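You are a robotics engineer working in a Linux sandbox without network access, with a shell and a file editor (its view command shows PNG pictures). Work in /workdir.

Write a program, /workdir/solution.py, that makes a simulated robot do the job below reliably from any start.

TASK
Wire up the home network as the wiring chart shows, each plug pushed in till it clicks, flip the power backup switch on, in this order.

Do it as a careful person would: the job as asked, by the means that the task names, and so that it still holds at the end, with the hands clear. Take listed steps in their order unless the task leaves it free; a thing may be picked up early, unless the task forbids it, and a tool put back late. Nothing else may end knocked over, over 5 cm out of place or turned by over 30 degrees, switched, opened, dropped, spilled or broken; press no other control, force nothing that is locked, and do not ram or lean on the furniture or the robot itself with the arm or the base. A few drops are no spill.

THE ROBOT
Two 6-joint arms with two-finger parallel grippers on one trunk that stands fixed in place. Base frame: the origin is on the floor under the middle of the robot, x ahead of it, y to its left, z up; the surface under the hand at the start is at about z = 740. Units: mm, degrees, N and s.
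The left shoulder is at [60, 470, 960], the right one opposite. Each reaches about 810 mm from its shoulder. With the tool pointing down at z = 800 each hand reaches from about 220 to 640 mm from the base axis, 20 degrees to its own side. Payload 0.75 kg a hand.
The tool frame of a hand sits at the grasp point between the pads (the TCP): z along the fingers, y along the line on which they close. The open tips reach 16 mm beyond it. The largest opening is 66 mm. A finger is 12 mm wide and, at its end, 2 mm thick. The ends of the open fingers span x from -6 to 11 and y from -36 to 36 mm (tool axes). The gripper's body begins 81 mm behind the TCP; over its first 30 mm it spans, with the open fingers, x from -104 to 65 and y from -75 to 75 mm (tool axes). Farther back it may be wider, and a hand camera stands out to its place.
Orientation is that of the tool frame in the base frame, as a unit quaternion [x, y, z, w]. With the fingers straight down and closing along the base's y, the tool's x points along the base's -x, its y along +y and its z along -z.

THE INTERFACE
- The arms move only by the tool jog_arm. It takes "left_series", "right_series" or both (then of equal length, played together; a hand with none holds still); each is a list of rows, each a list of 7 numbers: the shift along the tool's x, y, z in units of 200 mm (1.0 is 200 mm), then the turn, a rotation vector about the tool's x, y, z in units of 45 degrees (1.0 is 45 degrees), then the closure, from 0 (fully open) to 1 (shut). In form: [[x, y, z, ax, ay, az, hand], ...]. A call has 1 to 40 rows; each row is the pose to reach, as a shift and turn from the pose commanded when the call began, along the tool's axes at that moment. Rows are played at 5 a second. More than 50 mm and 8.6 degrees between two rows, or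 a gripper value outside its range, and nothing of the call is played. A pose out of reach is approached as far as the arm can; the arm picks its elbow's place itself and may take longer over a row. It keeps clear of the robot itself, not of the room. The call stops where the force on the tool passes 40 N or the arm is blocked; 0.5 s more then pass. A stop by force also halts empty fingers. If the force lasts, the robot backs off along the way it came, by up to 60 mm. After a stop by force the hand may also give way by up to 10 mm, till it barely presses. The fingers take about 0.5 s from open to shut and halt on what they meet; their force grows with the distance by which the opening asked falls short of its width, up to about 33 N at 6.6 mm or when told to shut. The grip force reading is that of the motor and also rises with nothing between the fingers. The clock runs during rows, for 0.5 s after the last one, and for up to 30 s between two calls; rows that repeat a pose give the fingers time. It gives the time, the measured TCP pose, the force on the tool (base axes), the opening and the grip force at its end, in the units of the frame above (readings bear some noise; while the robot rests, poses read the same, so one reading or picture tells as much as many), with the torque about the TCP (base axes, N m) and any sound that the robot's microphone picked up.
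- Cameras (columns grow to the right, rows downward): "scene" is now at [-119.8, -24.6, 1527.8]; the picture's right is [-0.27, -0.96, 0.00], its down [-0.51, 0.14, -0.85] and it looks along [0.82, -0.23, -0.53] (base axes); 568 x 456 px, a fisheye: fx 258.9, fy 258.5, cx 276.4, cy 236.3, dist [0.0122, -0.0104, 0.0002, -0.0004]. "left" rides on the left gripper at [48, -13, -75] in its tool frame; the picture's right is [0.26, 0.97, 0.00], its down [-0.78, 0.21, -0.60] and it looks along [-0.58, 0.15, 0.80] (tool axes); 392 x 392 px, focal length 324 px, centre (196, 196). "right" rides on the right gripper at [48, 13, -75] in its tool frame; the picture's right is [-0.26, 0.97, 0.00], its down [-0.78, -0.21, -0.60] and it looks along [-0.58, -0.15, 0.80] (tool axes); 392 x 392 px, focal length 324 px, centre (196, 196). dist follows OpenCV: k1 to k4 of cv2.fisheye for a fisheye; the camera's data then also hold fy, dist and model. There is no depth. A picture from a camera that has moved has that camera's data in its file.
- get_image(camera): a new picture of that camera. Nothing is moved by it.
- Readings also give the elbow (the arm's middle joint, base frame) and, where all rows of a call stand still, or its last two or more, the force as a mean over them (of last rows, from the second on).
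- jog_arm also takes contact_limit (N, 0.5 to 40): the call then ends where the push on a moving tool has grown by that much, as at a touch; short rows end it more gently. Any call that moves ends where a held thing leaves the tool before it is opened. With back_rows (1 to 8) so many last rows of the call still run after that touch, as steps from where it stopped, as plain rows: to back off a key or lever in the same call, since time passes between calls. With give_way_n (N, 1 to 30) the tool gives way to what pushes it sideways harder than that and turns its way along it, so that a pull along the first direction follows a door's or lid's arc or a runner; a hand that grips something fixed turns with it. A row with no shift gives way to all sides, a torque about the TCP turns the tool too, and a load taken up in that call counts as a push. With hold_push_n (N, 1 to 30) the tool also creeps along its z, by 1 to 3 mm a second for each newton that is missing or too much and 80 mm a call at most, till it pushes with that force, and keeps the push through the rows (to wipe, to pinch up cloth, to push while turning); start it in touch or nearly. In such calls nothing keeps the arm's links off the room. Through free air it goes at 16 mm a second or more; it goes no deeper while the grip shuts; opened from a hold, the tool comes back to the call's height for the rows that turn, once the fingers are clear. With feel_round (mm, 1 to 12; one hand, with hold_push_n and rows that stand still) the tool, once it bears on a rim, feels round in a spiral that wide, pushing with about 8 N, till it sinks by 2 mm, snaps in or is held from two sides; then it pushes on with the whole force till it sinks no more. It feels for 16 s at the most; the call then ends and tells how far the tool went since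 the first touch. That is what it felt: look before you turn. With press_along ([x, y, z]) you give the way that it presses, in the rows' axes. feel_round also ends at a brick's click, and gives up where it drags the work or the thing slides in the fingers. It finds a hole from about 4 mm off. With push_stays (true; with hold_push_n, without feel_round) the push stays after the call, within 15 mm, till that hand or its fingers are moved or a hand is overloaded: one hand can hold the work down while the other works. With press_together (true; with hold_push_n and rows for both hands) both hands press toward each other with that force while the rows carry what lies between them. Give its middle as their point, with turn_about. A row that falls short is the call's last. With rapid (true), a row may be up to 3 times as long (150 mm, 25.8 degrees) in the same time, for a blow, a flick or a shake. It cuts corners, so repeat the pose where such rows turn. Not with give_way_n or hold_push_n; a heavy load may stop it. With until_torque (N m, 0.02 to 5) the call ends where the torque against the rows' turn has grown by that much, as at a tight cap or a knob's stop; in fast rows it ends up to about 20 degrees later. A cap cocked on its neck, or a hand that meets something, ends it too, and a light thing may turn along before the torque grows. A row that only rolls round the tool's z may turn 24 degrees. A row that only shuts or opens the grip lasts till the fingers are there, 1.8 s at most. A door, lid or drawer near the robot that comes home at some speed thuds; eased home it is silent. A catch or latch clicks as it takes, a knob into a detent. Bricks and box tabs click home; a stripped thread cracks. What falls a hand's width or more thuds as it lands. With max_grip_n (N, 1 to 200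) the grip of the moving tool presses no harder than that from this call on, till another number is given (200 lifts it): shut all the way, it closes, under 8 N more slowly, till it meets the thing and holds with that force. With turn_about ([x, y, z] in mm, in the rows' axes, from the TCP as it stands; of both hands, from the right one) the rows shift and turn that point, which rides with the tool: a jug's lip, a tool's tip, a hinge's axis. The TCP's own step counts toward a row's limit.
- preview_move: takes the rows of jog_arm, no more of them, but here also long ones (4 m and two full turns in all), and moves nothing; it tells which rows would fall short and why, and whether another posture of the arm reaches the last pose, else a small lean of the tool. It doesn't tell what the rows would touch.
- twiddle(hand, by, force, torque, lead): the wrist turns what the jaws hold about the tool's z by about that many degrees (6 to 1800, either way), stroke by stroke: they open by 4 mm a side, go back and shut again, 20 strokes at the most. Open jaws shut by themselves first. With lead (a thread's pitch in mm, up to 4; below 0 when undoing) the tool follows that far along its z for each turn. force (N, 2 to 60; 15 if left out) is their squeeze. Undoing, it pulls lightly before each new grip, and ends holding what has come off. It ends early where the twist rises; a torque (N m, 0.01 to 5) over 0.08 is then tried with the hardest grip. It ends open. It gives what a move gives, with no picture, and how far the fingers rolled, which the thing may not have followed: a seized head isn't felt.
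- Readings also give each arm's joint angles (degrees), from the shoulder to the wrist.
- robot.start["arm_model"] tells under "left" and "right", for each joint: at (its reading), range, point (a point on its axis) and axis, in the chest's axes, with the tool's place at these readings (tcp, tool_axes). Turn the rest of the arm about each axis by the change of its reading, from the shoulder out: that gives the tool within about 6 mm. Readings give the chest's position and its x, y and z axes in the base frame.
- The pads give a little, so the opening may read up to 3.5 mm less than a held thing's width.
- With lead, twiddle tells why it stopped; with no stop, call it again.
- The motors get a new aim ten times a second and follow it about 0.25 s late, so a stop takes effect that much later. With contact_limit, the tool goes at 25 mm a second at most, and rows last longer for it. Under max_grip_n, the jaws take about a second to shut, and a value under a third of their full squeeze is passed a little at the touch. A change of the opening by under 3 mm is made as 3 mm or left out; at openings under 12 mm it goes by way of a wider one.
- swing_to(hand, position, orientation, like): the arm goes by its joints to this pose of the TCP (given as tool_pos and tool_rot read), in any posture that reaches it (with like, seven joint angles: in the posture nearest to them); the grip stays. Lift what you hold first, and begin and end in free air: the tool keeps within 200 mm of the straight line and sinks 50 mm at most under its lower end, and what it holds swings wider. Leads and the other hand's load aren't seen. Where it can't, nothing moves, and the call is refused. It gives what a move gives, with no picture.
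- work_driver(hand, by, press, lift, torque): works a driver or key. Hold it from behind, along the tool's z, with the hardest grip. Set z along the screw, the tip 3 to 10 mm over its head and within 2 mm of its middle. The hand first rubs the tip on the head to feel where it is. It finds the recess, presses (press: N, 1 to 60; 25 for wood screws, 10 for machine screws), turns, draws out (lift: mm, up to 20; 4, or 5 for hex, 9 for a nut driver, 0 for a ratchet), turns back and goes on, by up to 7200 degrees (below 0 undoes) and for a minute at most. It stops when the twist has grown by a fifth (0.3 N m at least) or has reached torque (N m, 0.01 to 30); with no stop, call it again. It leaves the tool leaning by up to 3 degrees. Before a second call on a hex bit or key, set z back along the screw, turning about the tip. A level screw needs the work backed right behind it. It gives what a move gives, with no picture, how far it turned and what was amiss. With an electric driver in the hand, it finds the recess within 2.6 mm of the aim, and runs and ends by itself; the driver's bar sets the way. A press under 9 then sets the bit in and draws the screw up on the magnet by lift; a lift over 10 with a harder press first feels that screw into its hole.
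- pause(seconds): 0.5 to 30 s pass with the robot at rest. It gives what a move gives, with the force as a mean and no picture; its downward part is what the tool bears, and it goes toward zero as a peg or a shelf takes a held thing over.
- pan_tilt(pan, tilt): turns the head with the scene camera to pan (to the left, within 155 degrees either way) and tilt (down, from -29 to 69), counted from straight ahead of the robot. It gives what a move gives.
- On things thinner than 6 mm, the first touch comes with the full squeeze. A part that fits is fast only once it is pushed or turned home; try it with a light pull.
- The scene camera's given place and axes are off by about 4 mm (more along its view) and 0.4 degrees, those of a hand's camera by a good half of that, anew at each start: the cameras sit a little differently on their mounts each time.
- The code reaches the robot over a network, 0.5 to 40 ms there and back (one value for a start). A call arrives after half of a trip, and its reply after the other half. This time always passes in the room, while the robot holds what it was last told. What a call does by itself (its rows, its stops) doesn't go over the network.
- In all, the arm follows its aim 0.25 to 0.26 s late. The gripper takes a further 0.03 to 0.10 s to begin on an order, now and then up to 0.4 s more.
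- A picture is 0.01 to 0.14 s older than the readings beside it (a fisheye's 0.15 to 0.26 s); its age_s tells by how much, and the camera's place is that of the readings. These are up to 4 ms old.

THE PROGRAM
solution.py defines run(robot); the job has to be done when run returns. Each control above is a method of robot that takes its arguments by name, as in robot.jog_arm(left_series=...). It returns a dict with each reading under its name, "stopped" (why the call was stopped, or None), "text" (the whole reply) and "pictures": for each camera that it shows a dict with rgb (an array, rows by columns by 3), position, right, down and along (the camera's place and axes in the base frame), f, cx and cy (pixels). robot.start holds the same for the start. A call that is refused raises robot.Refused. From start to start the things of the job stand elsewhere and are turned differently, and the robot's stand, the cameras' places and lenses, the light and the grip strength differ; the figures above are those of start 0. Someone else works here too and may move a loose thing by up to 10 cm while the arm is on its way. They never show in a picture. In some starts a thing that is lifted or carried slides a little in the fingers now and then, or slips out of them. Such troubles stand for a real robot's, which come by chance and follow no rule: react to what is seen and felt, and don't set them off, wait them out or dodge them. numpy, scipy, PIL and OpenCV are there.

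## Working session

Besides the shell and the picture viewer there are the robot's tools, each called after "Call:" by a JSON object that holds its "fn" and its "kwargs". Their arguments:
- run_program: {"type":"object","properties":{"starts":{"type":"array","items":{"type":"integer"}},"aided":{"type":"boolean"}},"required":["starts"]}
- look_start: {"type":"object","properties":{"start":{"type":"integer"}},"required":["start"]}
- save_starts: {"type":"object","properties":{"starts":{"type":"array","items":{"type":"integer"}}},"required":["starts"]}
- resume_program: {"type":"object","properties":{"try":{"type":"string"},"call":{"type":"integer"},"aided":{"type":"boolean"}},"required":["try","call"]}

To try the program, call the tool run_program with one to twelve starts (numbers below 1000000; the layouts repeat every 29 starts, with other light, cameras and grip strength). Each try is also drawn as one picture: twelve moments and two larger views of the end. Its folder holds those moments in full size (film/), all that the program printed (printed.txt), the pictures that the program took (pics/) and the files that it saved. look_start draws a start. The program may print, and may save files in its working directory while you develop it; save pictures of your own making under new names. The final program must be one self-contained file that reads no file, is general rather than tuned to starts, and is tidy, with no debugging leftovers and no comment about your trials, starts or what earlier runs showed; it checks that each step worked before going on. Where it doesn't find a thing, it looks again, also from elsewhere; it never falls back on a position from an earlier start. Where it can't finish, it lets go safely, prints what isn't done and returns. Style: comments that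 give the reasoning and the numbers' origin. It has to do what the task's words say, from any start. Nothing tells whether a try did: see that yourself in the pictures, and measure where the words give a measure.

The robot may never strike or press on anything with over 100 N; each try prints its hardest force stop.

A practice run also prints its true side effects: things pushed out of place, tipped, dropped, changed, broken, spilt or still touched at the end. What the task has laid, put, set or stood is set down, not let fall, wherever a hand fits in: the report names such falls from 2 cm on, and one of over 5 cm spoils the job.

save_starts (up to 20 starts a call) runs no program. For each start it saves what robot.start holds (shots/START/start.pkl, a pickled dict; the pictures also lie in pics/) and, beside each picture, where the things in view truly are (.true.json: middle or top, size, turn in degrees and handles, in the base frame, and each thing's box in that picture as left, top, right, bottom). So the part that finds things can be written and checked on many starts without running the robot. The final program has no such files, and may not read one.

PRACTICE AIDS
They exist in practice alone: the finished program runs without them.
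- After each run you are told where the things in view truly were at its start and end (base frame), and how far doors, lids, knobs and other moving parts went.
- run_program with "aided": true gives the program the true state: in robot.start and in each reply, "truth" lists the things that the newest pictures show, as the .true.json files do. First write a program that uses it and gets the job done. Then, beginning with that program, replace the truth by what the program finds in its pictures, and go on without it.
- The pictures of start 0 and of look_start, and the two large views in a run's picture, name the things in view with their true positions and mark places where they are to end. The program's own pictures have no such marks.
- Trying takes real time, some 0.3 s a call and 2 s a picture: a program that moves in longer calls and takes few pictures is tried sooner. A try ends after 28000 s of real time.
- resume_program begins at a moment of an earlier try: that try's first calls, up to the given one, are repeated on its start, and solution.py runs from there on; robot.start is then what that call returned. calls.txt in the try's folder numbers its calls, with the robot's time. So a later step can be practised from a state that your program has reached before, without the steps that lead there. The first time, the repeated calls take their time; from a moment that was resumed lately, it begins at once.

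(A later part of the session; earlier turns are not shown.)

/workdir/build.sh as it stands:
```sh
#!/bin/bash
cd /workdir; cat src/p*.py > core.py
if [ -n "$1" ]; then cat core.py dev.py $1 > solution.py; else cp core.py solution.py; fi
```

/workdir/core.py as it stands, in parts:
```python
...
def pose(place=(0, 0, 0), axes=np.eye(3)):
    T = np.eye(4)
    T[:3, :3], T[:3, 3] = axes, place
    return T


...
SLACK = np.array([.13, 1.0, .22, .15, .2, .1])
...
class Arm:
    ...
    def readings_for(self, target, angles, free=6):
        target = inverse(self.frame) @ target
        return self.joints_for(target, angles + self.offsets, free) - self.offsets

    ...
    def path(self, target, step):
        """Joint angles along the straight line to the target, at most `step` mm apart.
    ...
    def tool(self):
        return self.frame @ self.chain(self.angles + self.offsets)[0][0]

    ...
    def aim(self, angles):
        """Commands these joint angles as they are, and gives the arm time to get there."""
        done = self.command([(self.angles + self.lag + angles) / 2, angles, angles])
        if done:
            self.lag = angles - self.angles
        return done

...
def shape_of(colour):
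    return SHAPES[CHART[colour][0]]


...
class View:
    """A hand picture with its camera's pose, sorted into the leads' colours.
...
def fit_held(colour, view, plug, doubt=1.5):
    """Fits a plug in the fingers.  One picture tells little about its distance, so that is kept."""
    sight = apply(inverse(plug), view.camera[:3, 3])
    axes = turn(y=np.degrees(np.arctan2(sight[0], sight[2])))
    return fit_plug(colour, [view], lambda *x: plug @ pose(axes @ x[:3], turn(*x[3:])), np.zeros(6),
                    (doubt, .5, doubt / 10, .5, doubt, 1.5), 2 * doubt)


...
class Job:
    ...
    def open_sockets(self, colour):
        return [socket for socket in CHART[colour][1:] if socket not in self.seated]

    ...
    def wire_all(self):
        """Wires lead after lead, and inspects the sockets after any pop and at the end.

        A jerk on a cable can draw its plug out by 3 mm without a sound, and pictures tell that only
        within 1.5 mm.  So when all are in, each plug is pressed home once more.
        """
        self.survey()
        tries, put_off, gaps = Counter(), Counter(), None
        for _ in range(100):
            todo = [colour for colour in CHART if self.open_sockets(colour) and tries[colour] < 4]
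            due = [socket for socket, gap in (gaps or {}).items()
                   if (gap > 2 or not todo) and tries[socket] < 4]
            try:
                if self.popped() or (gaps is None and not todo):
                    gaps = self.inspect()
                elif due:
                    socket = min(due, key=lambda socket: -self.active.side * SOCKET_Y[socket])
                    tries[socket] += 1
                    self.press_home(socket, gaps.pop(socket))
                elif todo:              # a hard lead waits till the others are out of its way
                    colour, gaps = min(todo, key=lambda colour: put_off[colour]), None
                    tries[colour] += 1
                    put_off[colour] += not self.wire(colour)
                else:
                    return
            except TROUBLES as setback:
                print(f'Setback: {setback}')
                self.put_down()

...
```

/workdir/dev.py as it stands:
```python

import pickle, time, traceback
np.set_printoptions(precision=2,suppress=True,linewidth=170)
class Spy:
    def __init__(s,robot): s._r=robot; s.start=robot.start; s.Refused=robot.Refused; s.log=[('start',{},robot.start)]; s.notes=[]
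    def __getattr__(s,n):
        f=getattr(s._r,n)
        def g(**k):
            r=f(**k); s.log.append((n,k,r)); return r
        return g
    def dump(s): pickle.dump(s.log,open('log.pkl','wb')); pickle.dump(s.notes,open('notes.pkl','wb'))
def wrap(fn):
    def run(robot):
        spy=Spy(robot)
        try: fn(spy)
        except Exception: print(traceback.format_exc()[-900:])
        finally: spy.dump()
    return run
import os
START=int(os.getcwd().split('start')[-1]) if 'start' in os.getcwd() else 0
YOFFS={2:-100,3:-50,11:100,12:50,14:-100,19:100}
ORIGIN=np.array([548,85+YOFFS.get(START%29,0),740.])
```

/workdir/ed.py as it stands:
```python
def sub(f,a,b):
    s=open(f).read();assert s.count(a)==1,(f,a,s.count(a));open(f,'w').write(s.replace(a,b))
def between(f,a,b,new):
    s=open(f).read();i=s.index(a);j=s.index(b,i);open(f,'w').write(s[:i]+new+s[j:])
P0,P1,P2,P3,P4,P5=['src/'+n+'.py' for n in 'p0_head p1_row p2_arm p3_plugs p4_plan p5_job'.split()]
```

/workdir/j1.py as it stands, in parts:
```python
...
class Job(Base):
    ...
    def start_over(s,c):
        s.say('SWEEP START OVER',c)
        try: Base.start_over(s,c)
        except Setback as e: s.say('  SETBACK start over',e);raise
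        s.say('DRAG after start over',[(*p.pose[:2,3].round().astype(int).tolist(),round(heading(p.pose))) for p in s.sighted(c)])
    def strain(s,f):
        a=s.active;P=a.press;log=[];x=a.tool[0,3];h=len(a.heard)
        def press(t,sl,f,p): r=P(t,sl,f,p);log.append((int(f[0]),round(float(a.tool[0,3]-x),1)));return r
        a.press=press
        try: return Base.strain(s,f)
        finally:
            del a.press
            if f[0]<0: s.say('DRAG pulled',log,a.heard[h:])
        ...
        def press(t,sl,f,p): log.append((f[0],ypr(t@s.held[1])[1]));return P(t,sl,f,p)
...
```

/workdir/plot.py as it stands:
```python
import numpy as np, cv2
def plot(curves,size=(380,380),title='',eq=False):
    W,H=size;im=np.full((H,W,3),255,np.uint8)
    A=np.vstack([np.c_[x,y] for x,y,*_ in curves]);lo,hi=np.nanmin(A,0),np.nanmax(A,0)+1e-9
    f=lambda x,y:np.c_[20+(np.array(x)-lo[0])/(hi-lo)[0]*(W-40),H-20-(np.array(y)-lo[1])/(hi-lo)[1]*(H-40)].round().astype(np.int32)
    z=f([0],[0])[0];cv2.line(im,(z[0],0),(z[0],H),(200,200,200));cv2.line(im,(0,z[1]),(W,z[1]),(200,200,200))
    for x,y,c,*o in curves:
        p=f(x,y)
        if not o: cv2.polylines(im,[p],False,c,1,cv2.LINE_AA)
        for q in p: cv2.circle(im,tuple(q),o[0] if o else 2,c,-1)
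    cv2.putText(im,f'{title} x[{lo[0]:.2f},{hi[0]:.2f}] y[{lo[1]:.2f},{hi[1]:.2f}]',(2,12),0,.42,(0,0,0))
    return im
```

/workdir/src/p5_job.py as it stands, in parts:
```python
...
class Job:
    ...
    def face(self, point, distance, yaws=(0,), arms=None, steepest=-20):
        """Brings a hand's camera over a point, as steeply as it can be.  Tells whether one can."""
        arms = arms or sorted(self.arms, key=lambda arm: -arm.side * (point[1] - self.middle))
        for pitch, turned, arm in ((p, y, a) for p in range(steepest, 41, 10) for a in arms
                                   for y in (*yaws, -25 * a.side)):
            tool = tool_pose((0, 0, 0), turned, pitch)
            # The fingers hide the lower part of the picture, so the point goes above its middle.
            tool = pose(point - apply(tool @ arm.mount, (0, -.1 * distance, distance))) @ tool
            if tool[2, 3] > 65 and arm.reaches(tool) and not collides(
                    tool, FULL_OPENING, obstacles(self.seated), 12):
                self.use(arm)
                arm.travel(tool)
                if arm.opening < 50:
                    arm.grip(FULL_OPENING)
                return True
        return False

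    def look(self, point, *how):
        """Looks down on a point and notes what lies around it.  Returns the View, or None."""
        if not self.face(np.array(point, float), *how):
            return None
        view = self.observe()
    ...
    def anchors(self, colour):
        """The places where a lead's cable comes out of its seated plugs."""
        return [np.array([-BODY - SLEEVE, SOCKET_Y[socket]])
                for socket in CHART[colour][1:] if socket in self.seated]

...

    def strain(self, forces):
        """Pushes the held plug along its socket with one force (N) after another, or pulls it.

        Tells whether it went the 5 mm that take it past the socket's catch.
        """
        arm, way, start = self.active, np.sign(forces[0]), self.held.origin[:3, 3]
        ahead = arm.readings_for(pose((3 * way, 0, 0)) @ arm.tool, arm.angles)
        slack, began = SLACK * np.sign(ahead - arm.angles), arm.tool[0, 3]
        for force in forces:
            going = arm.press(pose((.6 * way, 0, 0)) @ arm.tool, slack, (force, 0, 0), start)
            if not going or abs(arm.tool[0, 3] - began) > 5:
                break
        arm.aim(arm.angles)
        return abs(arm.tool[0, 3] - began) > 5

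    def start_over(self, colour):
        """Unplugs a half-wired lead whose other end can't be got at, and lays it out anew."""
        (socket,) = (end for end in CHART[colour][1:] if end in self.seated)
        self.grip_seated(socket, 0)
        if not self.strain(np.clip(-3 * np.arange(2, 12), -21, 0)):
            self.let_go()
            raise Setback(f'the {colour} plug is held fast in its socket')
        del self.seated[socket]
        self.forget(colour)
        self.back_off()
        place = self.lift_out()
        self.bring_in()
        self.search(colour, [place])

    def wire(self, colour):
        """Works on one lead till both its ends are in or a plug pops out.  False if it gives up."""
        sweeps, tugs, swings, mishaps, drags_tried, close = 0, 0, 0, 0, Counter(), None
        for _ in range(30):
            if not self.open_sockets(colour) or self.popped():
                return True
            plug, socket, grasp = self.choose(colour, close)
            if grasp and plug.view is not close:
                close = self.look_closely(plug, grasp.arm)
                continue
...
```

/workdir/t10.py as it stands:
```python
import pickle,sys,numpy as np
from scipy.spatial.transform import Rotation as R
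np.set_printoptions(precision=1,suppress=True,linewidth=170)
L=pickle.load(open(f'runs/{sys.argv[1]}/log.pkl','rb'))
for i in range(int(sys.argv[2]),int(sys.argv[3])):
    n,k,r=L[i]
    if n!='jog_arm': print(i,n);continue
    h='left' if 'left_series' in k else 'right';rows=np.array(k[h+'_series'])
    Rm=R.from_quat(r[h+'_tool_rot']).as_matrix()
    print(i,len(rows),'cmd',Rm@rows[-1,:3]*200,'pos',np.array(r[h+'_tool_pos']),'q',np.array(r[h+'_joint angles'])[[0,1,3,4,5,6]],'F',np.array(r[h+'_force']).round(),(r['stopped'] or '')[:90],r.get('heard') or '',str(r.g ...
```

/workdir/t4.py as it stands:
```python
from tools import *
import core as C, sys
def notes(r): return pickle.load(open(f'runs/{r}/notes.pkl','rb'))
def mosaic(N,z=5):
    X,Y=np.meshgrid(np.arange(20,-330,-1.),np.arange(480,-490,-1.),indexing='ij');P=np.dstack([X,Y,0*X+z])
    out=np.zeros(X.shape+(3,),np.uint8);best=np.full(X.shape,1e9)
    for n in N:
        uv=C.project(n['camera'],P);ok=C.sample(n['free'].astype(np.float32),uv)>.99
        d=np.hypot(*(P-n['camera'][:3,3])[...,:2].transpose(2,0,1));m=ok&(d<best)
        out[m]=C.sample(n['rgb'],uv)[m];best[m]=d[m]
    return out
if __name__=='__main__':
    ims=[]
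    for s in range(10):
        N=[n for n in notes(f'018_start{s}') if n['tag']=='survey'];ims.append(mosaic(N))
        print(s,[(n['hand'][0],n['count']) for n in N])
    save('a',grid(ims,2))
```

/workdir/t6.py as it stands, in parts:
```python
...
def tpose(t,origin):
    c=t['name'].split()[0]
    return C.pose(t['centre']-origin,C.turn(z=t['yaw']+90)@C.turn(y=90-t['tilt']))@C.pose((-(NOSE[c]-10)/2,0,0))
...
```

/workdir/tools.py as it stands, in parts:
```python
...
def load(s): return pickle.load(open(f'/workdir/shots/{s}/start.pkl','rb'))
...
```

View /workdir/v/a.png

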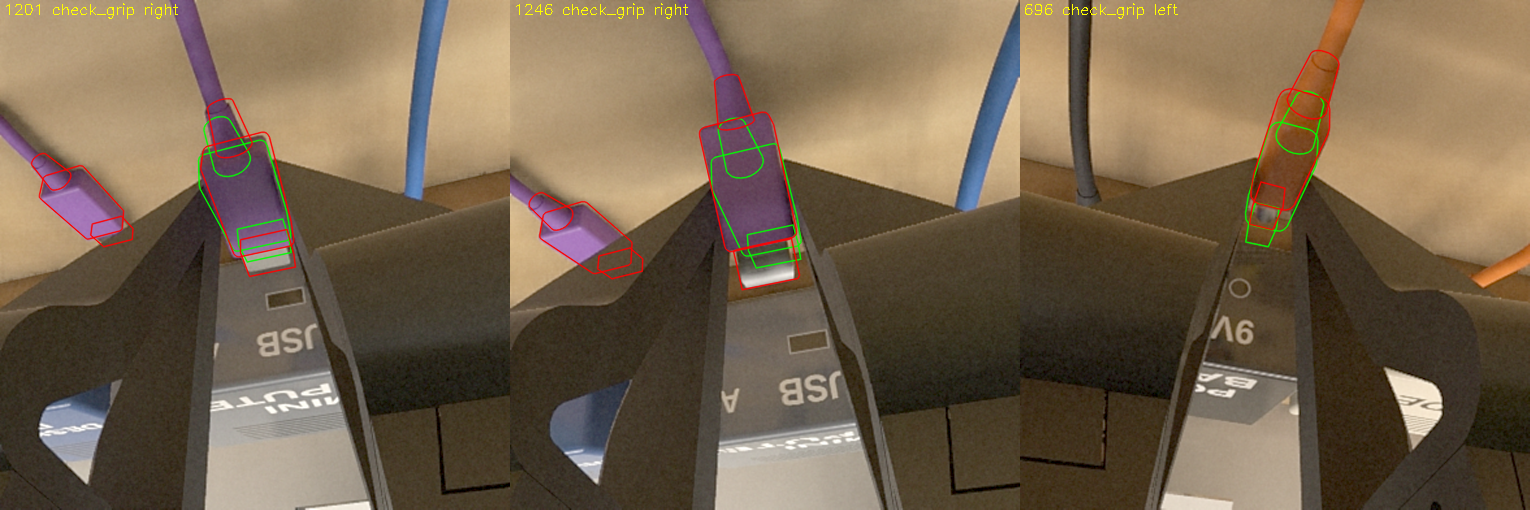

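```bash
cd /workdir; cat src/p3_plugs.py | sed -n '/^def fit_plug\|^def fit\b\|^def fit_/,$p' | head -130; cat t6.py | head -30
```

```text
def fit_plug(colour, views, place, prior, sigma, reach=3.0):
    """Fits the numbers that place() makes a pose of to a plug's outline in some views.

    The prior may be up to `reach` mm off.  Returns the pose and its agreement with the pictures.
    """
    parts, outlines = solids(colour)[:2], [view.outline(colour) for view in views]
    # Blur and shade swell or shrink an outline by about half a pixel; that is fitted along.
    x = prior = np.r_[prior, np.zeros(len(views))]
    sigma = np.r_[sigma, np.full(len(views), .5)]
    coarse = np.array([1, .7, .5, .35]) * reach * views[-1].scale(place(*x[:6]))
    for margin, scales in ((reach + 4, coarse), (4, (1.5, 1, .7, .7))):
        near = [view.near_body(outline, colour, place(*x[:6]), margin)
                for view, outline in zip(views, outlines)]

        def residuals(x):
            return np.concatenate([view.outside(pixels, place(*x[:6]), *parts) - swell
                                   for view, pixels, swell in zip(views, near, x[6:])])

        # Neighbouring points of an outline share their errors: all together count as some 30.
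        weight = np.sqrt(30 * len(views) / (sum(map(len, near)) + 1))
        x = robust_fit(residuals, x, prior, sigma * weight, scales)
    plug = place(*x[:6])
    return plug, np.mean([view.agreement(colour, plug) for view in views])


def fit_lying(colour, views, guess, lean, roll=0.0):
    """Fits a loose plug, which its cable may tilt by about `lean` and roll by twice that."""
    def resting(x, y, lift, roll, tilt, yaw):
        axes = turn(z=yaw) @ turn(y=tilt) @ turn(x=roll)
        lowest = (np.vstack(solids(colour)) @ axes[2]).min()
        return pose((x, y, max(lift, lift / 10) - lowest), axes)     # it can't sink into the table

    return fit_plug(colour, views, resting, (*guess[:2, 3], 0, roll, 0, heading(guess)),
                    (5, 5, lean / 8, 2 * lean, lean, 10))


def fit_held(colour, view, plug, doubt=1.5):
    """Fits a plug in the fingers.  One picture tells little about its distance, so that is kept."""
    sight = apply(inverse(plug), view.camera[:3, 3])
    axes = turn(y=np.degrees(np.arctan2(sight[0], sight[2])))
    return fit_plug(colour, [view], lambda *x: plug @ pose(axes @ x[:3], turn(*x[3:])), np.zeros(6),
                    (doubt, .5, doubt / 10, .5, doubt, 1.5), 2 * doubt)


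def fit_seated(colour, view, plug):
    """How far a plug is drawn out of the socket in which it had this pose, and the agreement."""
    # A glossy device mirrors the plug and makes it look longer, so its front end is left out.
    front, view = np.zeros((PIXELS, PIXELS), np.uint8), copy(view)
    corners = apply(plug, [(7, -25, 0), (7, 25, 0), (50, 25, 0), (50, -25, 0)])
    fill(front, project(view.camera, corners))
    view.known = view.known & (front == 0)

    def hanging(gap, y, z, *angles):    # the farther out it is, the more it can turn in the mouth
        return plug @ pose((BODY / 2, y, z), turn(*angles)) @ pose((-BODY / 2 - gap, 0, 0))

    # A fit finds only a pose near its guess.  The plug counts as out only if that fits better.
    fits = [(*fit_plug(colour, [view], hanging, (gap, 0, 0, 0, 0, 0),
                       (3, 1, .3, 1, 1 + gap / 2, 1 + gap), 4), gap) for gap in (0, 5, 9)]
    seen, agreement, _ = max(fits, key=lambda fit: fit[1] - .005 * fit[2])
    return -(inverse(plug) @ seen)[0, 3], agreement
from t4 import *
from plot import plot
COL=dict(yellow=(200,170,0),orange=(255,90,0),black=(0,0,0),blue=(0,80,255),purple=(150,0,200),green=(0,160,0),table=(200,200,200))
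NOSE=dict(yellow=13,blue=13,orange=10,black=10,purple=9,green=14)
def tpose(t,origin):
    c=t['name'].split()[0]
    return C.pose(t['centre']-origin,C.turn(z=t['yaw']+90)@C.turn(y=90-t['tilt']))@C.pose((-(NOSE[c]-10)/2,0,0))
def tablemask(n):
    r=C.PIXEL_RAYS@n['camera'][:3,:3].T;e=n['camera'][:3,3]
    P=e+r*(-e[2]/np.minimum(r[...,2:],-1e-3))
    return n['free']&(P[...,0]<-6)&(P[...,0]>-320)&(P[...,1]>-450)&(P[...,1]<480)
if __name__=='__main__':
  S={c:[] for c in COL};rng=np.random.default_rng(0);T=[]
  for s in range(10):
    for n in notes(f'018_start{s}'):
        m=tablemask(n);im=n['rgb'].astype(np.float32);tab=np.median(im[m],0);T.append(tab)
        f=lambda p:np.log((p+8)/(tab+8))
        S['table'].append(f(im[m][rng.integers(m.sum(),size=150)]))
        for t in n['truth']:
            if t['name'].endswith('plug'):
                P=C.apply(tpose(t,n['origin']),rng.uniform(-1,1,(25,3))*[10,3,3]);u=C.project(n['camera'],P).round().astype(int)
                u=u[(u>=0).all(1)&(u<392).all(1)];u=u[n['free'][u[:,1],u[:,0]]]
                S[t['name'].split()[0]].append(f(im[u[:,1],u[:,0]]))
  S={c:np.vstack(v) for c,v in S.items()};pickle.dump(S,open('col.pkl','wb'))
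  T=np.array(T);print(np.percentile(T[:,1],[0,50,100]),np.percentile(T[:,0]/T[:,1],[0,50,100]),np.percentile(T[:,2]/T[:,1],[0,50,100]))
  for c,v in S.items(): print(c,np.percentile(np.c_[v[:,0]-v[:,1],v[:,2]-v[:,1],v.mean(1)],[2,50,98],axis=0).T.round(2).tolist())
  a=plot([(v[:,0]-v[:,1],v[:,2]-v[:,1],COL[c],1) for c,v in list(S.items())[::-1]],(800,700),'R-G,B-G')
  b=plot([(v[:,2]-v[:,0],v.mean(1),COL[c],1) for c,v in list(S.items())[::-1]],(800,700),'B-R,L')
  save('a',np.hstack([a,b]))
```

```bash
cd /workdir; cat > t53.py <<'E'
# agreement and true error of the held fits; keeps the cases for later trials
from t6 import *
import glob,os
np.set_printoptions(precision=2,suppress=True,linewidth=170)
cases=[]
for d in sorted(glob.glob('runs/03[5-9]_*')):
    if not os.path.exists(d+'/notes.pkl'): continue
    for n in notes(d[5:]):
        if n['tag']!='check_grip' or not n['truth']: continue
        col,held,gripped=n['held'][:3];G=n['tool']@gripped
        T=[tpose(t,n['origin']) for t in n['truth'] if t['name'].startswith(col) and t['name'].endswith('plug')]
        T=[t for t in T if np.linalg.norm(t[:3,3]-G[:3,3])<20]
        if not T: continue
        cases.append(dict(run=d[5:],call=n['call'],col=col,rgb=n['rgb'],camera=n['camera'],free=n['free'],G=G,T=min(T,key=lambda t:np.linalg.norm(t[:3,3]-G[:3,3]))))
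pickle.dump(cases,open('heldcases.pkl','wb'));print(len(cases))
E
python t53.py; cat > t54.py <<'E'
from t6 import *
np.set_printoptions(precision=2,suppress=True,linewidth=170)
cases=pickle.load(open('heldcases.pkl','rb'));R=[]
tilt=lambda P:np.degrees(np.arcsin(-P[2,0]))
for c in cases:
    v=C.View(c['rgb'],c['camera'],c['free'],raised=True)
    P,a=C.fit_held(c['col'],v,c['G']);a0=a
    if a<.75: P,a=C.fit_held(c['col'],v,c['G'],5)
    P5,a5=C.fit_held(c['col'],v,c['G'],5)
    R.append((c['run'],c['call'],c['col'],a0,a,a5,P[:3,0]@(P[:3,3]-c['T'][:3,3]),tilt(P)-tilt(c['T']),P5[:3,0]@(P5[:3,3]-c['T'][:3,3]),tilt(P5)-tilt(c['T'])))
pickle.dump(R,open('heldres.pkl','wb'))
for col in C.CHART:
    g=np.array([r[3:] for r in R if r[2]==col and abs(r[6])<3.2 and abs(r[7])<6]);print(col,len(g),'a',np.percentile(g[:,0],[0,1,5,50]),'a5-a',np.percentile(g[:,2]-g[:,0],[50,99,100]))
for r in R:
    if abs(r[6])>=3.2 or abs(r[7])>=6: print(*r[:3],np.array(r[3:]))
E
time python t54.py
```

```text
750
yellow 111 a [0.92 0.96 0.96 0.98] a5-a [0.   0.01 0.01]
black 105 a [0.9  0.9  0.91 0.94] a5-a [-0.    0.01  0.01]
orange 118 a [0.83 0.84 0.86 0.92] a5-a [-0.    0.01  0.02]
blue 129 a [0.77 0.8  0.92 0.95] a5-a [-0.01  0.01  0.01]
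purple 132 a [0.94 0.95 0.95 0.96] a5-a [-0.    0.01  0.01]
green 111 a [0.92 0.93 0.94 0.96] a5-a [-0.    0.01  0.01]
035_start11 827 green [ 0.96  0.96  0.93 -5.3   0.66 -5.22 -1.4 ]
035_start12 534 orange [ 0.92  0.92  0.92 -0.76  7.47 -0.59  2.46]
035_start19 320 orange [0.92 0.92 0.93 0.89 8.01 0.6  2.38]
035_start19 340 orange [0.93 0.93 0.93 0.28 8.56 0.07 2.93]
035_start3 211 black [0.95 0.95 0.94 0.09 7.26 0.22 3.96]
035_start3 738 green [ 0.94  0.94  0.93 -3.34  4.68 -3.28  1.26]
035_start3 1102 green [ 0.93  0.93  0.94 -4.83  0.99 -4.62  1.78]
035_start9 266 black [0.92 0.92 0.94 5.45 4.33 4.25 1.28]
035_start9 760 green [ 0.95  0.95  0.95 -4.76  2.22 -4.6   1.71]
035_start9 780 green [ 0.95  0.95  0.95 -4.93  3.4  -4.78  2.58]
035_start9 838 green [ 0.96  0.96  0.96 -3.67 -0.21 -3.53  0.28]
036_start10 873 green [ 0.97  0.97  0.97 -3.71  0.45 -3.64  0.24]
036_start12 737 green [ 0.98  0.98  0.97 -4.11  4.12 -4.15  1.05]
036_start3 211 black [0.94 0.94 0.94 1.32 6.22 1.45 4.01]
036_start3 706 green [ 0.92  0.92  0.92 -4.78  0.25 -4.55 -0.07]
036_start3 995 green [ 0.94  0.94  0.94 -3.99  2.63 -3.8   2.66]
036_start7 217 black [ 0.97  0.97  0.97 -0.01  6.72  0.16  1.45]
036_start7 838 green [ 0.94  0.94  0.95 -4.65  1.62 -4.48  1.52]
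037_start125 932 green [ 0.94  0.94  0.94 -5.09  0.78 -4.91  0.68]
037_start125 952 green [ 0.95  0.95  0.95 -4.97  1.52 -4.8   0.9 ]
037_start125 972 green [ 0.95  0.95  0.95 -5.6   2.29 -5.43  1.78]
037_start125 1027 green [ 0.96  0.96  0.96 -4.63  2.65 -4.53  1.45]
037_start279 215 black [0.95 0.95 0.94 0.12 6.99 0.23 5.42]
037_start279 694 green [ 0.97  0.97  0.96 -0.49  7.13 -0.52  3.01]
037_start322 213 black [0.97 0.97 0.96 0.81 6.92 0.88 4.2 ]
037_start322 721 green [ 0.95  0.95  0.94 -3.26  3.49 -3.18  1.67]
037_start322 809 green [ 0.96  0.96  0.97 -4.55  0.59 -4.4   0.58]
038_start446 1216 green [ 0.96  0.96  0.95 -4.04  0.05 -3.94 -0.51]
038_start446 1235 green [ 0.96  0.96  0.95 -4.23  0.28 -4.11 -0.32]
038_start493 808 green [ 0.97  0.97  0.97 -4.24  0.47 -4.15  0.42]
038_start615 267 black [ 0.67  0.69  0.69 16.97 -7.82 16.97 -7.82]
038_start615 302 black [ 0.69  0.71  0.71 16.26 -7.32 16.26 -7.32]
039_start11 1281 green [ 0.94  0.94  0.94 -3.96  1.22 -3.83  1.44]
039_start11 1364 green [ 0.94  0.94  0.92 -5.24  1.04 -5.22 -0.65]
039_start11 1383 green [ 0.94  0.94  0.91 -6.44  0.52 -6.44 -1.37]
039_start11 1407 green [ 0.94  0.94  0.93 -5.88 -0.12 -5.87 -1.91]
039_start11 1431 green [ 0.94  0.94  0.91 -5.98  0.66 -6.   -1.31]
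039_start11 1474 green [ 0.94  0.94  0.92 -5.43  0.31 -5.44 -1.46]
039_start14 696 orange [ 0.77  0.77  0.8   5.58  1.62  4.73 -5.48]
039_start14 731 orange [ 0.85  0.85  0.55  4.84  2.84 10.26 -8.67]
039_start14 1201 purple [ 0.94  0.94  0.97  0.96 14.3   0.57  4.41]
039_start14 1246 purple [ 0.91  0.91  0.91  6.76 52.03  5.21 41.76]
039_start2 462 black [ 0.95  0.95  0.95  3.75 -0.07  3.82 -0.97]
039_start2 474 black [ 0.95  0.95  0.94  3.37 -0.92  3.39 -3.  ]
real	0m55.243s
user	0m54.568s
sys	0m0.800s
```

```bash
cd /workdir; cat runs/03[3-9]_*/printed.txt | sed 's/[0-9.]\+ mm/N mm/; s/^\(yellow\|orange\|black\|blue\|purple\|green\) //' | sort | uniq -c | sort -rn | head -20; grep -l slipped runs/*/printed.txt; python t10.py 038_start645 194 204 | cut -c1-200;  python t10.py 039_start14 528 540 | cut -c1-220; grep -h "leaves\|left the\|slip" runs/03*/calls.txt | head -5
```

```text
     42 All leads are plugged in and the switch is on.
     29 plug: the plug lies so that the hand can't take it
     25 All is wired, and the switch is on.
      8 lead: the fingers closed to N mm on the cable
      4 plug: the plug is no longer where it was
      4 plug: the fingers closed to N mm on the plug
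      3 plug: the plug would not go in
      3 plug: the left hand was stopped on its way
      2 plug: the plug has shifted in the fingers
      2 Setback: the right hand fell short of its aim
      1 plug: the right hand fell short of its aim
      1 plug: the plug slipped out of the fingers
      1 plug: the left hand fell short of its aim
      1 Setback: the right hand was stopped on its way
      1 Setback: the plug would not go in
      1 Setback: the left hand fell short of its aim
      1 Setback: the fingers closed to N mm on the plug
      1 Not done: yellow lead to modem LAN, power backup switch
      1 Not done: purple lead to mini computer USB, power backup switch
      1 Not done: orange lead to power backup 9V, power backup switch
runs/037_start387/printed.txt
194 3 cmd [ 0.8 -0.  -4. ] pos [398.7 231.7 767.8] q [ 45.8  34.4 103.4 -30.   50.3 122.8] F [-3.  3.  4.]   
195 3 cmd [ 0.7  0.  -3.9] pos [399.1 231.2 763.9] q [ 45.8  34.9 103.4 -30.2  49.7 123.2] F [-4.  2.  3.]   
196 3 cmd [ 0.5  0.3 -3.4] pos [398.7 231.5 759.5] q [ 45.8  35.5 103.3 -30.4  49.4 123.4] F [-5.  3.  4.]   
197 3 cmd [0. 0. 0.] pos [399.6 231.5 759. ] q [ 45.8  35.7 103.3 -30.7  49.3 123.9] F [-4.  5.  3.]   
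198 6 cmd [ 3.6 -3.5 57.6] pos [400.  232.6 800.3] q [ 45.6  30.2 103.  -28.3  54.6 120.1] F [-1. -0. -4.]   
199 2 cmd [-0.   0.1 10.1] pos [400.1 232.8 811.4] q [ 45.6  28.7 102.9 -27.8  55.8 119.3] F [ 1.  0. -5.]   
200 16 cmd [-10.3  11.9 302.4] pos [ 380.6  236.7 1113.2] q [ 44.3  -4.4  88.3 -16.9  79.1  45.7] F [ 0. -1. -5.]  thud 
201 18 cmd [ 95.7 119.3   1.1] pos [ 305.4  372.6 1114.2] q [  7.3 -26.4 108.1  19.1  86.6 -61.2] F [ 6. -2.  2.]   
202 pause
203 21 cmd [ 147.1 -234.5 -305.2] pos [412.5 115.6 819.2] q [ 43.2  28.7 100.3   9.7  30.8 -24.7] F [-5.  5.  2.]   
528 3 cmd [-0.7  1.  -7.6] pos [386.3 134.3 764.5] q [ 50.6  34.7 101.4 -20.6  34.2  64.6] F [-4.  4. 20.]   
529 3 cmd [-0. -0.  1.] pos [386.7 134.2 764.5] q [ 50.6  34.7 101.4 -20.7  34.1  64.6] F [-2.  3. 18.]   
530 3 cmd [-0. -0.  1.] pos [386.8 134.  764.6] q [ 50.6  34.7 101.4 -20.7  34.   64.6] F [-1.  2. 15.]   
531 3 cmd [-0. -0.  1.] pos [386.8 134.1 764.6] q [ 50.6  34.7 101.4 -20.7  34.   64.6] F [-1.  2. 11.]   
532 3 cmd [0. 0. 0.] pos [386.6 134.6 762.9] q [ 50.6  34.9 101.4 -20.7  34.   64.5] F [ 0.  2. 10.]   
533 6 cmd [-21.   -3.8  20.1] pos [364.9 140.2 764.4] q [ 52.6  32.7 105.4 -22.1  33.7  67.9] F [ 7. -7. -4.]   
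534 6 cmd [-0.4 -2.3 46.4] pos [361.3 140.2 806.4] q [ 52.8  26.9 105.4 -18.7  39.3  64.1] F [ 4. -2. -5.]   
535 16 cmd [ 24.4 -13.7 292.3] pos [368.7 135.1 952.7] q [ 52.7  14.3  93.5 -13.8  62.2  55.2] F [ 1. -2.  1.] stopped in row 8 (left hand): the held thing left the tool; the commanded pose is now the  thud 
536 3 cmd [0. 0. 0.] pos [368.6 135.2 952.5] q [ 52.7  14.3  93.6 -13.9  62.2  55.2] F [ 2. -4.  1.]   
537 7 cmd [-10.3  -1.1  58.6] pos [358.1 135.5 998.3] q [ 53.6  11.1  89.  -12.8  70.2  53.5] F [ 1. -1. -4.]   
538 11 cmd [-60.8 -31.5 -47. ] pos [340.4 104.  938.2] q [44.8 32.4 69.  18.2 93.1 40.3] F [-8.  7. -1.]   
539 3 cmd [0. 0. 0.] pos [340.5 103.6 938.4] q [44.7 32.5 68.9 18.5 93.2 40.3] F [-3.  3.  1.]   
```

```bash
cd /workdir; sed -n '/\[510\]/,/\[597\]/p' runs/039_start14/trace.txt | cut -c1-170; grep -B6 -A4 slipped runs/037_start387/trace.txt | cut -c1-170;  python t9.py 039_start14 513 517 521; sed -n '/^def finger_places/,/^def /p' src/p4_plan.py
```

```text
[510] DRAG orange from call 492 left  [(-327, 95, -43), (-326, 94, -44), (-324, 296, -104)] -> [(-169, 139, -3), (-168, 121, 21)]
[513] TAKE orange [-169.  140.] yaw -3 cost 2.4 x1.0 left p22 256 room [0 0] cov 3 end 1
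[521]   lies [-3  5  0] err [-0.5 -0.1  1.   5. ] (('modem', '9V'), 21)
[543] TAKE orange [-42. 167.] yaw -42 cost 0.0 x1.1 left p22 256 room [14 14] cov 0 end 1
[551]   lies [-43  -2   0] err [ 0.5  0.3  0.1 -2. ] (('modem', '9V'), 27)
[565]   lay LIFT (-220, -34, 0, -40) (-130, 295, 60, 0) [-200   66]
[568]   held w10.4 d [ 0.2  0.1  0.3 -1.4  0.7] err [-0.4  0.7  0.8  3. ]
[591]   push home [0. 0.] [-0.3  1.2] x 0.1 F16 tilt0
[597] SWEEP START OVER orange
[219]   held w10.5 d [-0.2 -0.  -0.2 -0.3  1.1] err [ 1.  -0.5  1.5  4. ]
[244]   push home [0. 0.] [ 0.5 -0.3] x 0.2 F19 tilt0
[253] TAKE black [-243.  -72.] yaw -104 cost 1.2 x0.0 left p22 66 room [ 3 14] cov 0 end 2
[260]   lies [-102    3   24] err [ 0.9 -1.   1.2  3. ] (('router', '12V'), 19)
[273]   held w9.5 d [-1.9  1.1 -2.2 -4.9  0.1] err [18.9 -1.3  2.2  1. ]
[286]   push missed [0. 0.] [ 0.2 -0.2] x -8.8 F0 tilt0
[288]   SETBACK the plug slipped out of the fingers
[297] TAKE black [-35.  74.] yaw -5 cost 0.0 x0.0 left p22 66 room [14 14] cov 0 end 2
[304]   lies [-5  4  4] err [-0.1  0.2  1.4  2. ] (('router', '12V'), 28)
[318]   held w10.5 d [ 0.4 -0.1  0.4 -0.7  1.7] err [-0.9  0.3  1.5  4. ]
[344]   push home [0. 0.] [0.5 0.2] x -0.7 F21 tilt0
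def finger_places(sighting):
    """Where the fingers may come down: cost, place along the plug, height, room left and right."""
    places, covered = [], sighting.covered
    # With cables over both of its ends, a plug can't slip out either way.
    pinned = covered[ALONG < -8].any() and covered[ALONG > 8].any()
    for along in (0, -3, 3, -6, 6, -9):
        under = (ALONG >= along - 10) & (ALONG <= along + 7)    # a finger's length at cable height
        room = sighting.room[:, under].min(1)
        cost = abs(along) / 20 + 6 * (covered[under].any() or pinned) + covered.any()
        if room.min() >= 4:     # enough for the tip, whose slanted back then pushes a cable away
            places.append((cost + max(0, 9 - room.min()) / 4, along, 1.2, np.clip(room - 2, 2, 8)))
        places.append((cost + 3 - room.min() / 10, along, CABLE + .7, np.array([5, 5])))
    return places


def tool_at(sighting, pitch, along, low, room):
```

View /workdir/v/a.png

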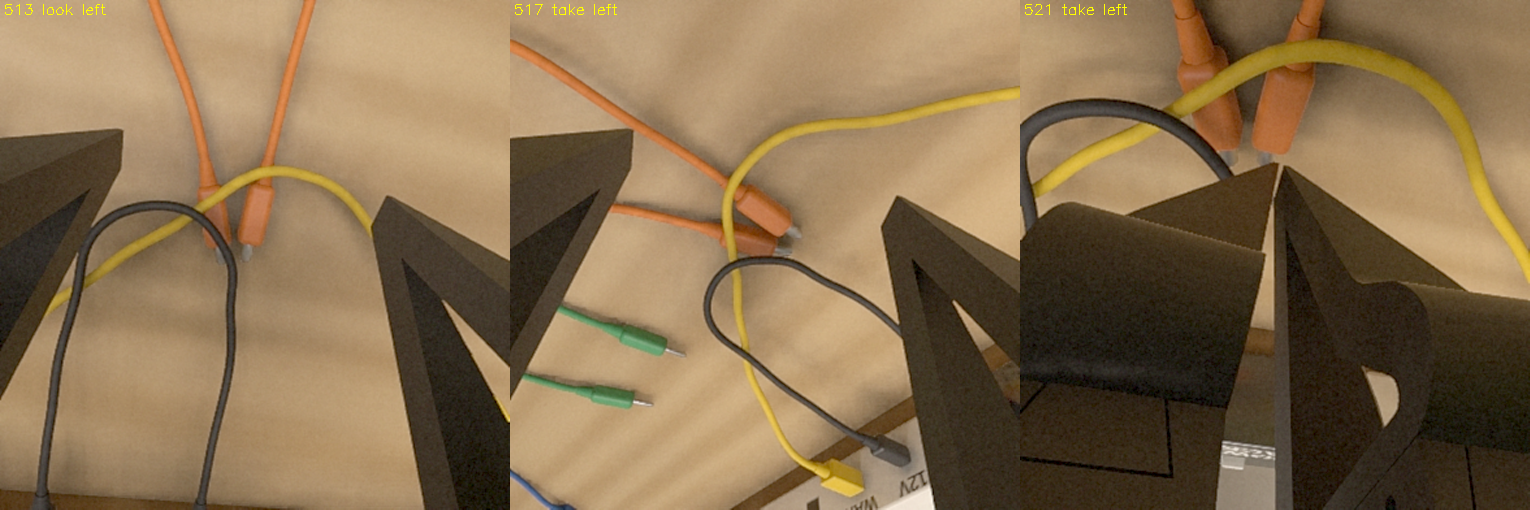

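```bash
cd /workdir; cat > fix4.py <<'E'
from ed import *
between(P5,"    def strain(self, forces):","    def start_over(self, colour):",'''    def strain(self, forces):
        """Pushes the held plug along its socket with one force (N) after another, or pulls it.

        Tells whether the hand went as far as the plug's nose is long.
        """
        arm, way, began = self.active, np.sign(forces[0]), self.active.tool[0, 3]
        ahead = arm.readings_for(pose((3 * way, 0, 0)) @ arm.tool, arm.angles)
        slack, place = SLACK * np.sign(ahead - arm.angles), self.held.origin[:3, 3]
        for force in forces:
            going = arm.press(pose((.6 * way, 0, 0)) @ arm.tool, slack, (force, 0, 0), place)
            free = abs(arm.tool[0, 3] - began) > shape_of(self.held.colour).nose
            if free or not going:
                break
        arm.aim(arm.angles)
        return free

''')
sub(P5,'''        if not self.strain(np.clip(-3 * np.arange(2, 12), -21, 0)):
''','''        if not self.strain((-6, -10, -14, -18) + (-21,) * 6):   # no harder than it was pushed in
''')
sub(P5,'''            else:
                break
        return False

    # ---- checking
''','''            else:
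                break
        if len(self.anchors(colour)) != 1:
            return False
        self.start_over(colour)
        return True

    # ---- checking
''')
sub(P5,'''        """Works on one lead till both its ends are in or a plug pops out.  False if it gives up."""''',
'''        """Works on one lead till both its ends are in or a plug is out.  False if it gives up."""''')
E
python fix4.py; ./build.sh j1.py; awk 'length>100{print FILENAME": "FNR}' src/*.py; sed -n '/def look_closely/,/# ---- checking/p' src/p5_job.py
```

```text
    def look_closely(self, plug, arm):
        """Things move, so a plug is taken only after a close look.  Returns that View."""
        view = self.look(plug.pose[:3, 3], 190, [heading(plug.pose)], [arm])
        self.loose = [other for other in self.loose if other is not plug]
        found = any(same_plug(new, plug) for new in self.loose)
        body = apply(plug.pose, lattice(np.arange(-12, 13, 2), np.arange(-4, 5, 2), [0]))
        if view and not found and view.at(view.lead[plug.colour], body[None]).mean() > .25:
            # It is still there, but something hangs over it.
            self.loose.append(plug._replace(view=view, covered=np.ones(len(ALONG), bool)))
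        return view

    def grip_seated(self, socket, gap):
        """Takes hold of a plug that is in its socket but for a gap."""
        colour = self.seated[socket]
        _, arm, pitch = self.inserters(colour, socket)[0]
        shape, plug = shape_of(colour), pose((-gap, 0, 0)) @ home(socket)
        grasp = Grasp(0, arm, plug @ hold(colour, pitch), shape.width + 10 + gap, socket)
        self.hover(arm, grasp.tool, 40)
        self.come_down(grasp, shape.height)
        self.seize(colour, plug, socket)

    def strain(self, forces):
        """Pushes the held plug along its socket with one force (N) after another, or pulls it.

        Tells whether the hand went as far as the plug's nose is long.
        """
        arm, way, began = self.active, np.sign(forces[0]), self.active.tool[0, 3]
        ahead = arm.readings_for(pose((3 * way, 0, 0)) @ arm.tool, arm.angles)
        slack, place = SLACK * np.sign(ahead - arm.angles), self.held.origin[:3, 3]
        for force in forces:
            going = arm.press(pose((.6 * way, 0, 0)) @ arm.tool, slack, (force, 0, 0), place)
            free = abs(arm.tool[0, 3] - began) > shape_of(self.held.colour).nose
            if free or not going:
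                break
        arm.aim(arm.angles)
        return free

    def start_over(self, colour):
        """Unplugs a half-wired lead whose other end can't be got at, and lays it out anew."""
        (socket,) = (end for end in CHART[colour][1:] if end in self.seated)
        self.grip_seated(socket, 0)
        if not self.strain((-6, -10, -14, -18) + (-21,) * 6):   # no harder than it was pushed in
            self.let_go()
            raise Setback(f'the {colour} plug is held fast in its socket')
        del self.seated[socket]
        self.forget(colour)
        self.back_off()
        place = self.lift_out()
        self.bring_in()
        self.search(colour, [place])

    def wire(self, colour):
        """Works on one lead till both its ends are in or a plug is out.  False if it gives up."""
        sweeps, tugs, swings, mishaps, drags_tried, close = 0, 0, 0, 0, Counter(), None
        for _ in range(30):
            if not self.open_sockets(colour) or self.popped():
                return True
            plug, socket, grasp = self.choose(colour, close)
            if grasp and plug.view is not close:
                close = self.look_closely(plug, grasp.arm)
                continue
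            ready = self.liftable(colour) and grasp and grasp.cost < 5 and mishaps < 2
            if not ready and self.make_room(colour, drags_tried, mishaps):
                continue
            if plug is None and self.anchors(colour) and swings < sweeps:
                swings += 1
                if self.swing(colour):
                    continue
            stuck = grasp is None or mishaps > 1
            if plug and not ready and tugs < 3 and (
                    stuck or grasp.cost > 8 or self.caught(plug, socket)):
                tugs, mishaps = tugs + 1, 0
                if self.tug(plug, socket) or stuck and self.anchors(colour) and self.swing(colour):
                    continue
            if grasp and mishaps < 4:
                mishaps += not self.handle(plug, socket, grasp)
            elif not grasp and sweeps < 3:
                self.sweep(colour, (0, -40, 40)[sweeps])
                sweeps += 1
            else:
                break
        if len(self.anchors(colour)) != 1:
            return False
        self.start_over(colour)
        return True

    # ---- checking
```

```bash
cd /workdir; python - <<'E'
from ed import *
sub(P5,"if self.open_sockets(colour) and tries[colour] < 4]","if self.open_sockets(colour) and tries[colour] < 6]")
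print([l+29*k for l,k in zip([11,2,14,19,3,12,10,9,7,5,16],range(25,40))])
E
./build.sh j1.py; python -c "import core"
```

```text
[736, 756, 797, 831, 844, 882, 909, 937, 964, 991, 1031]
```

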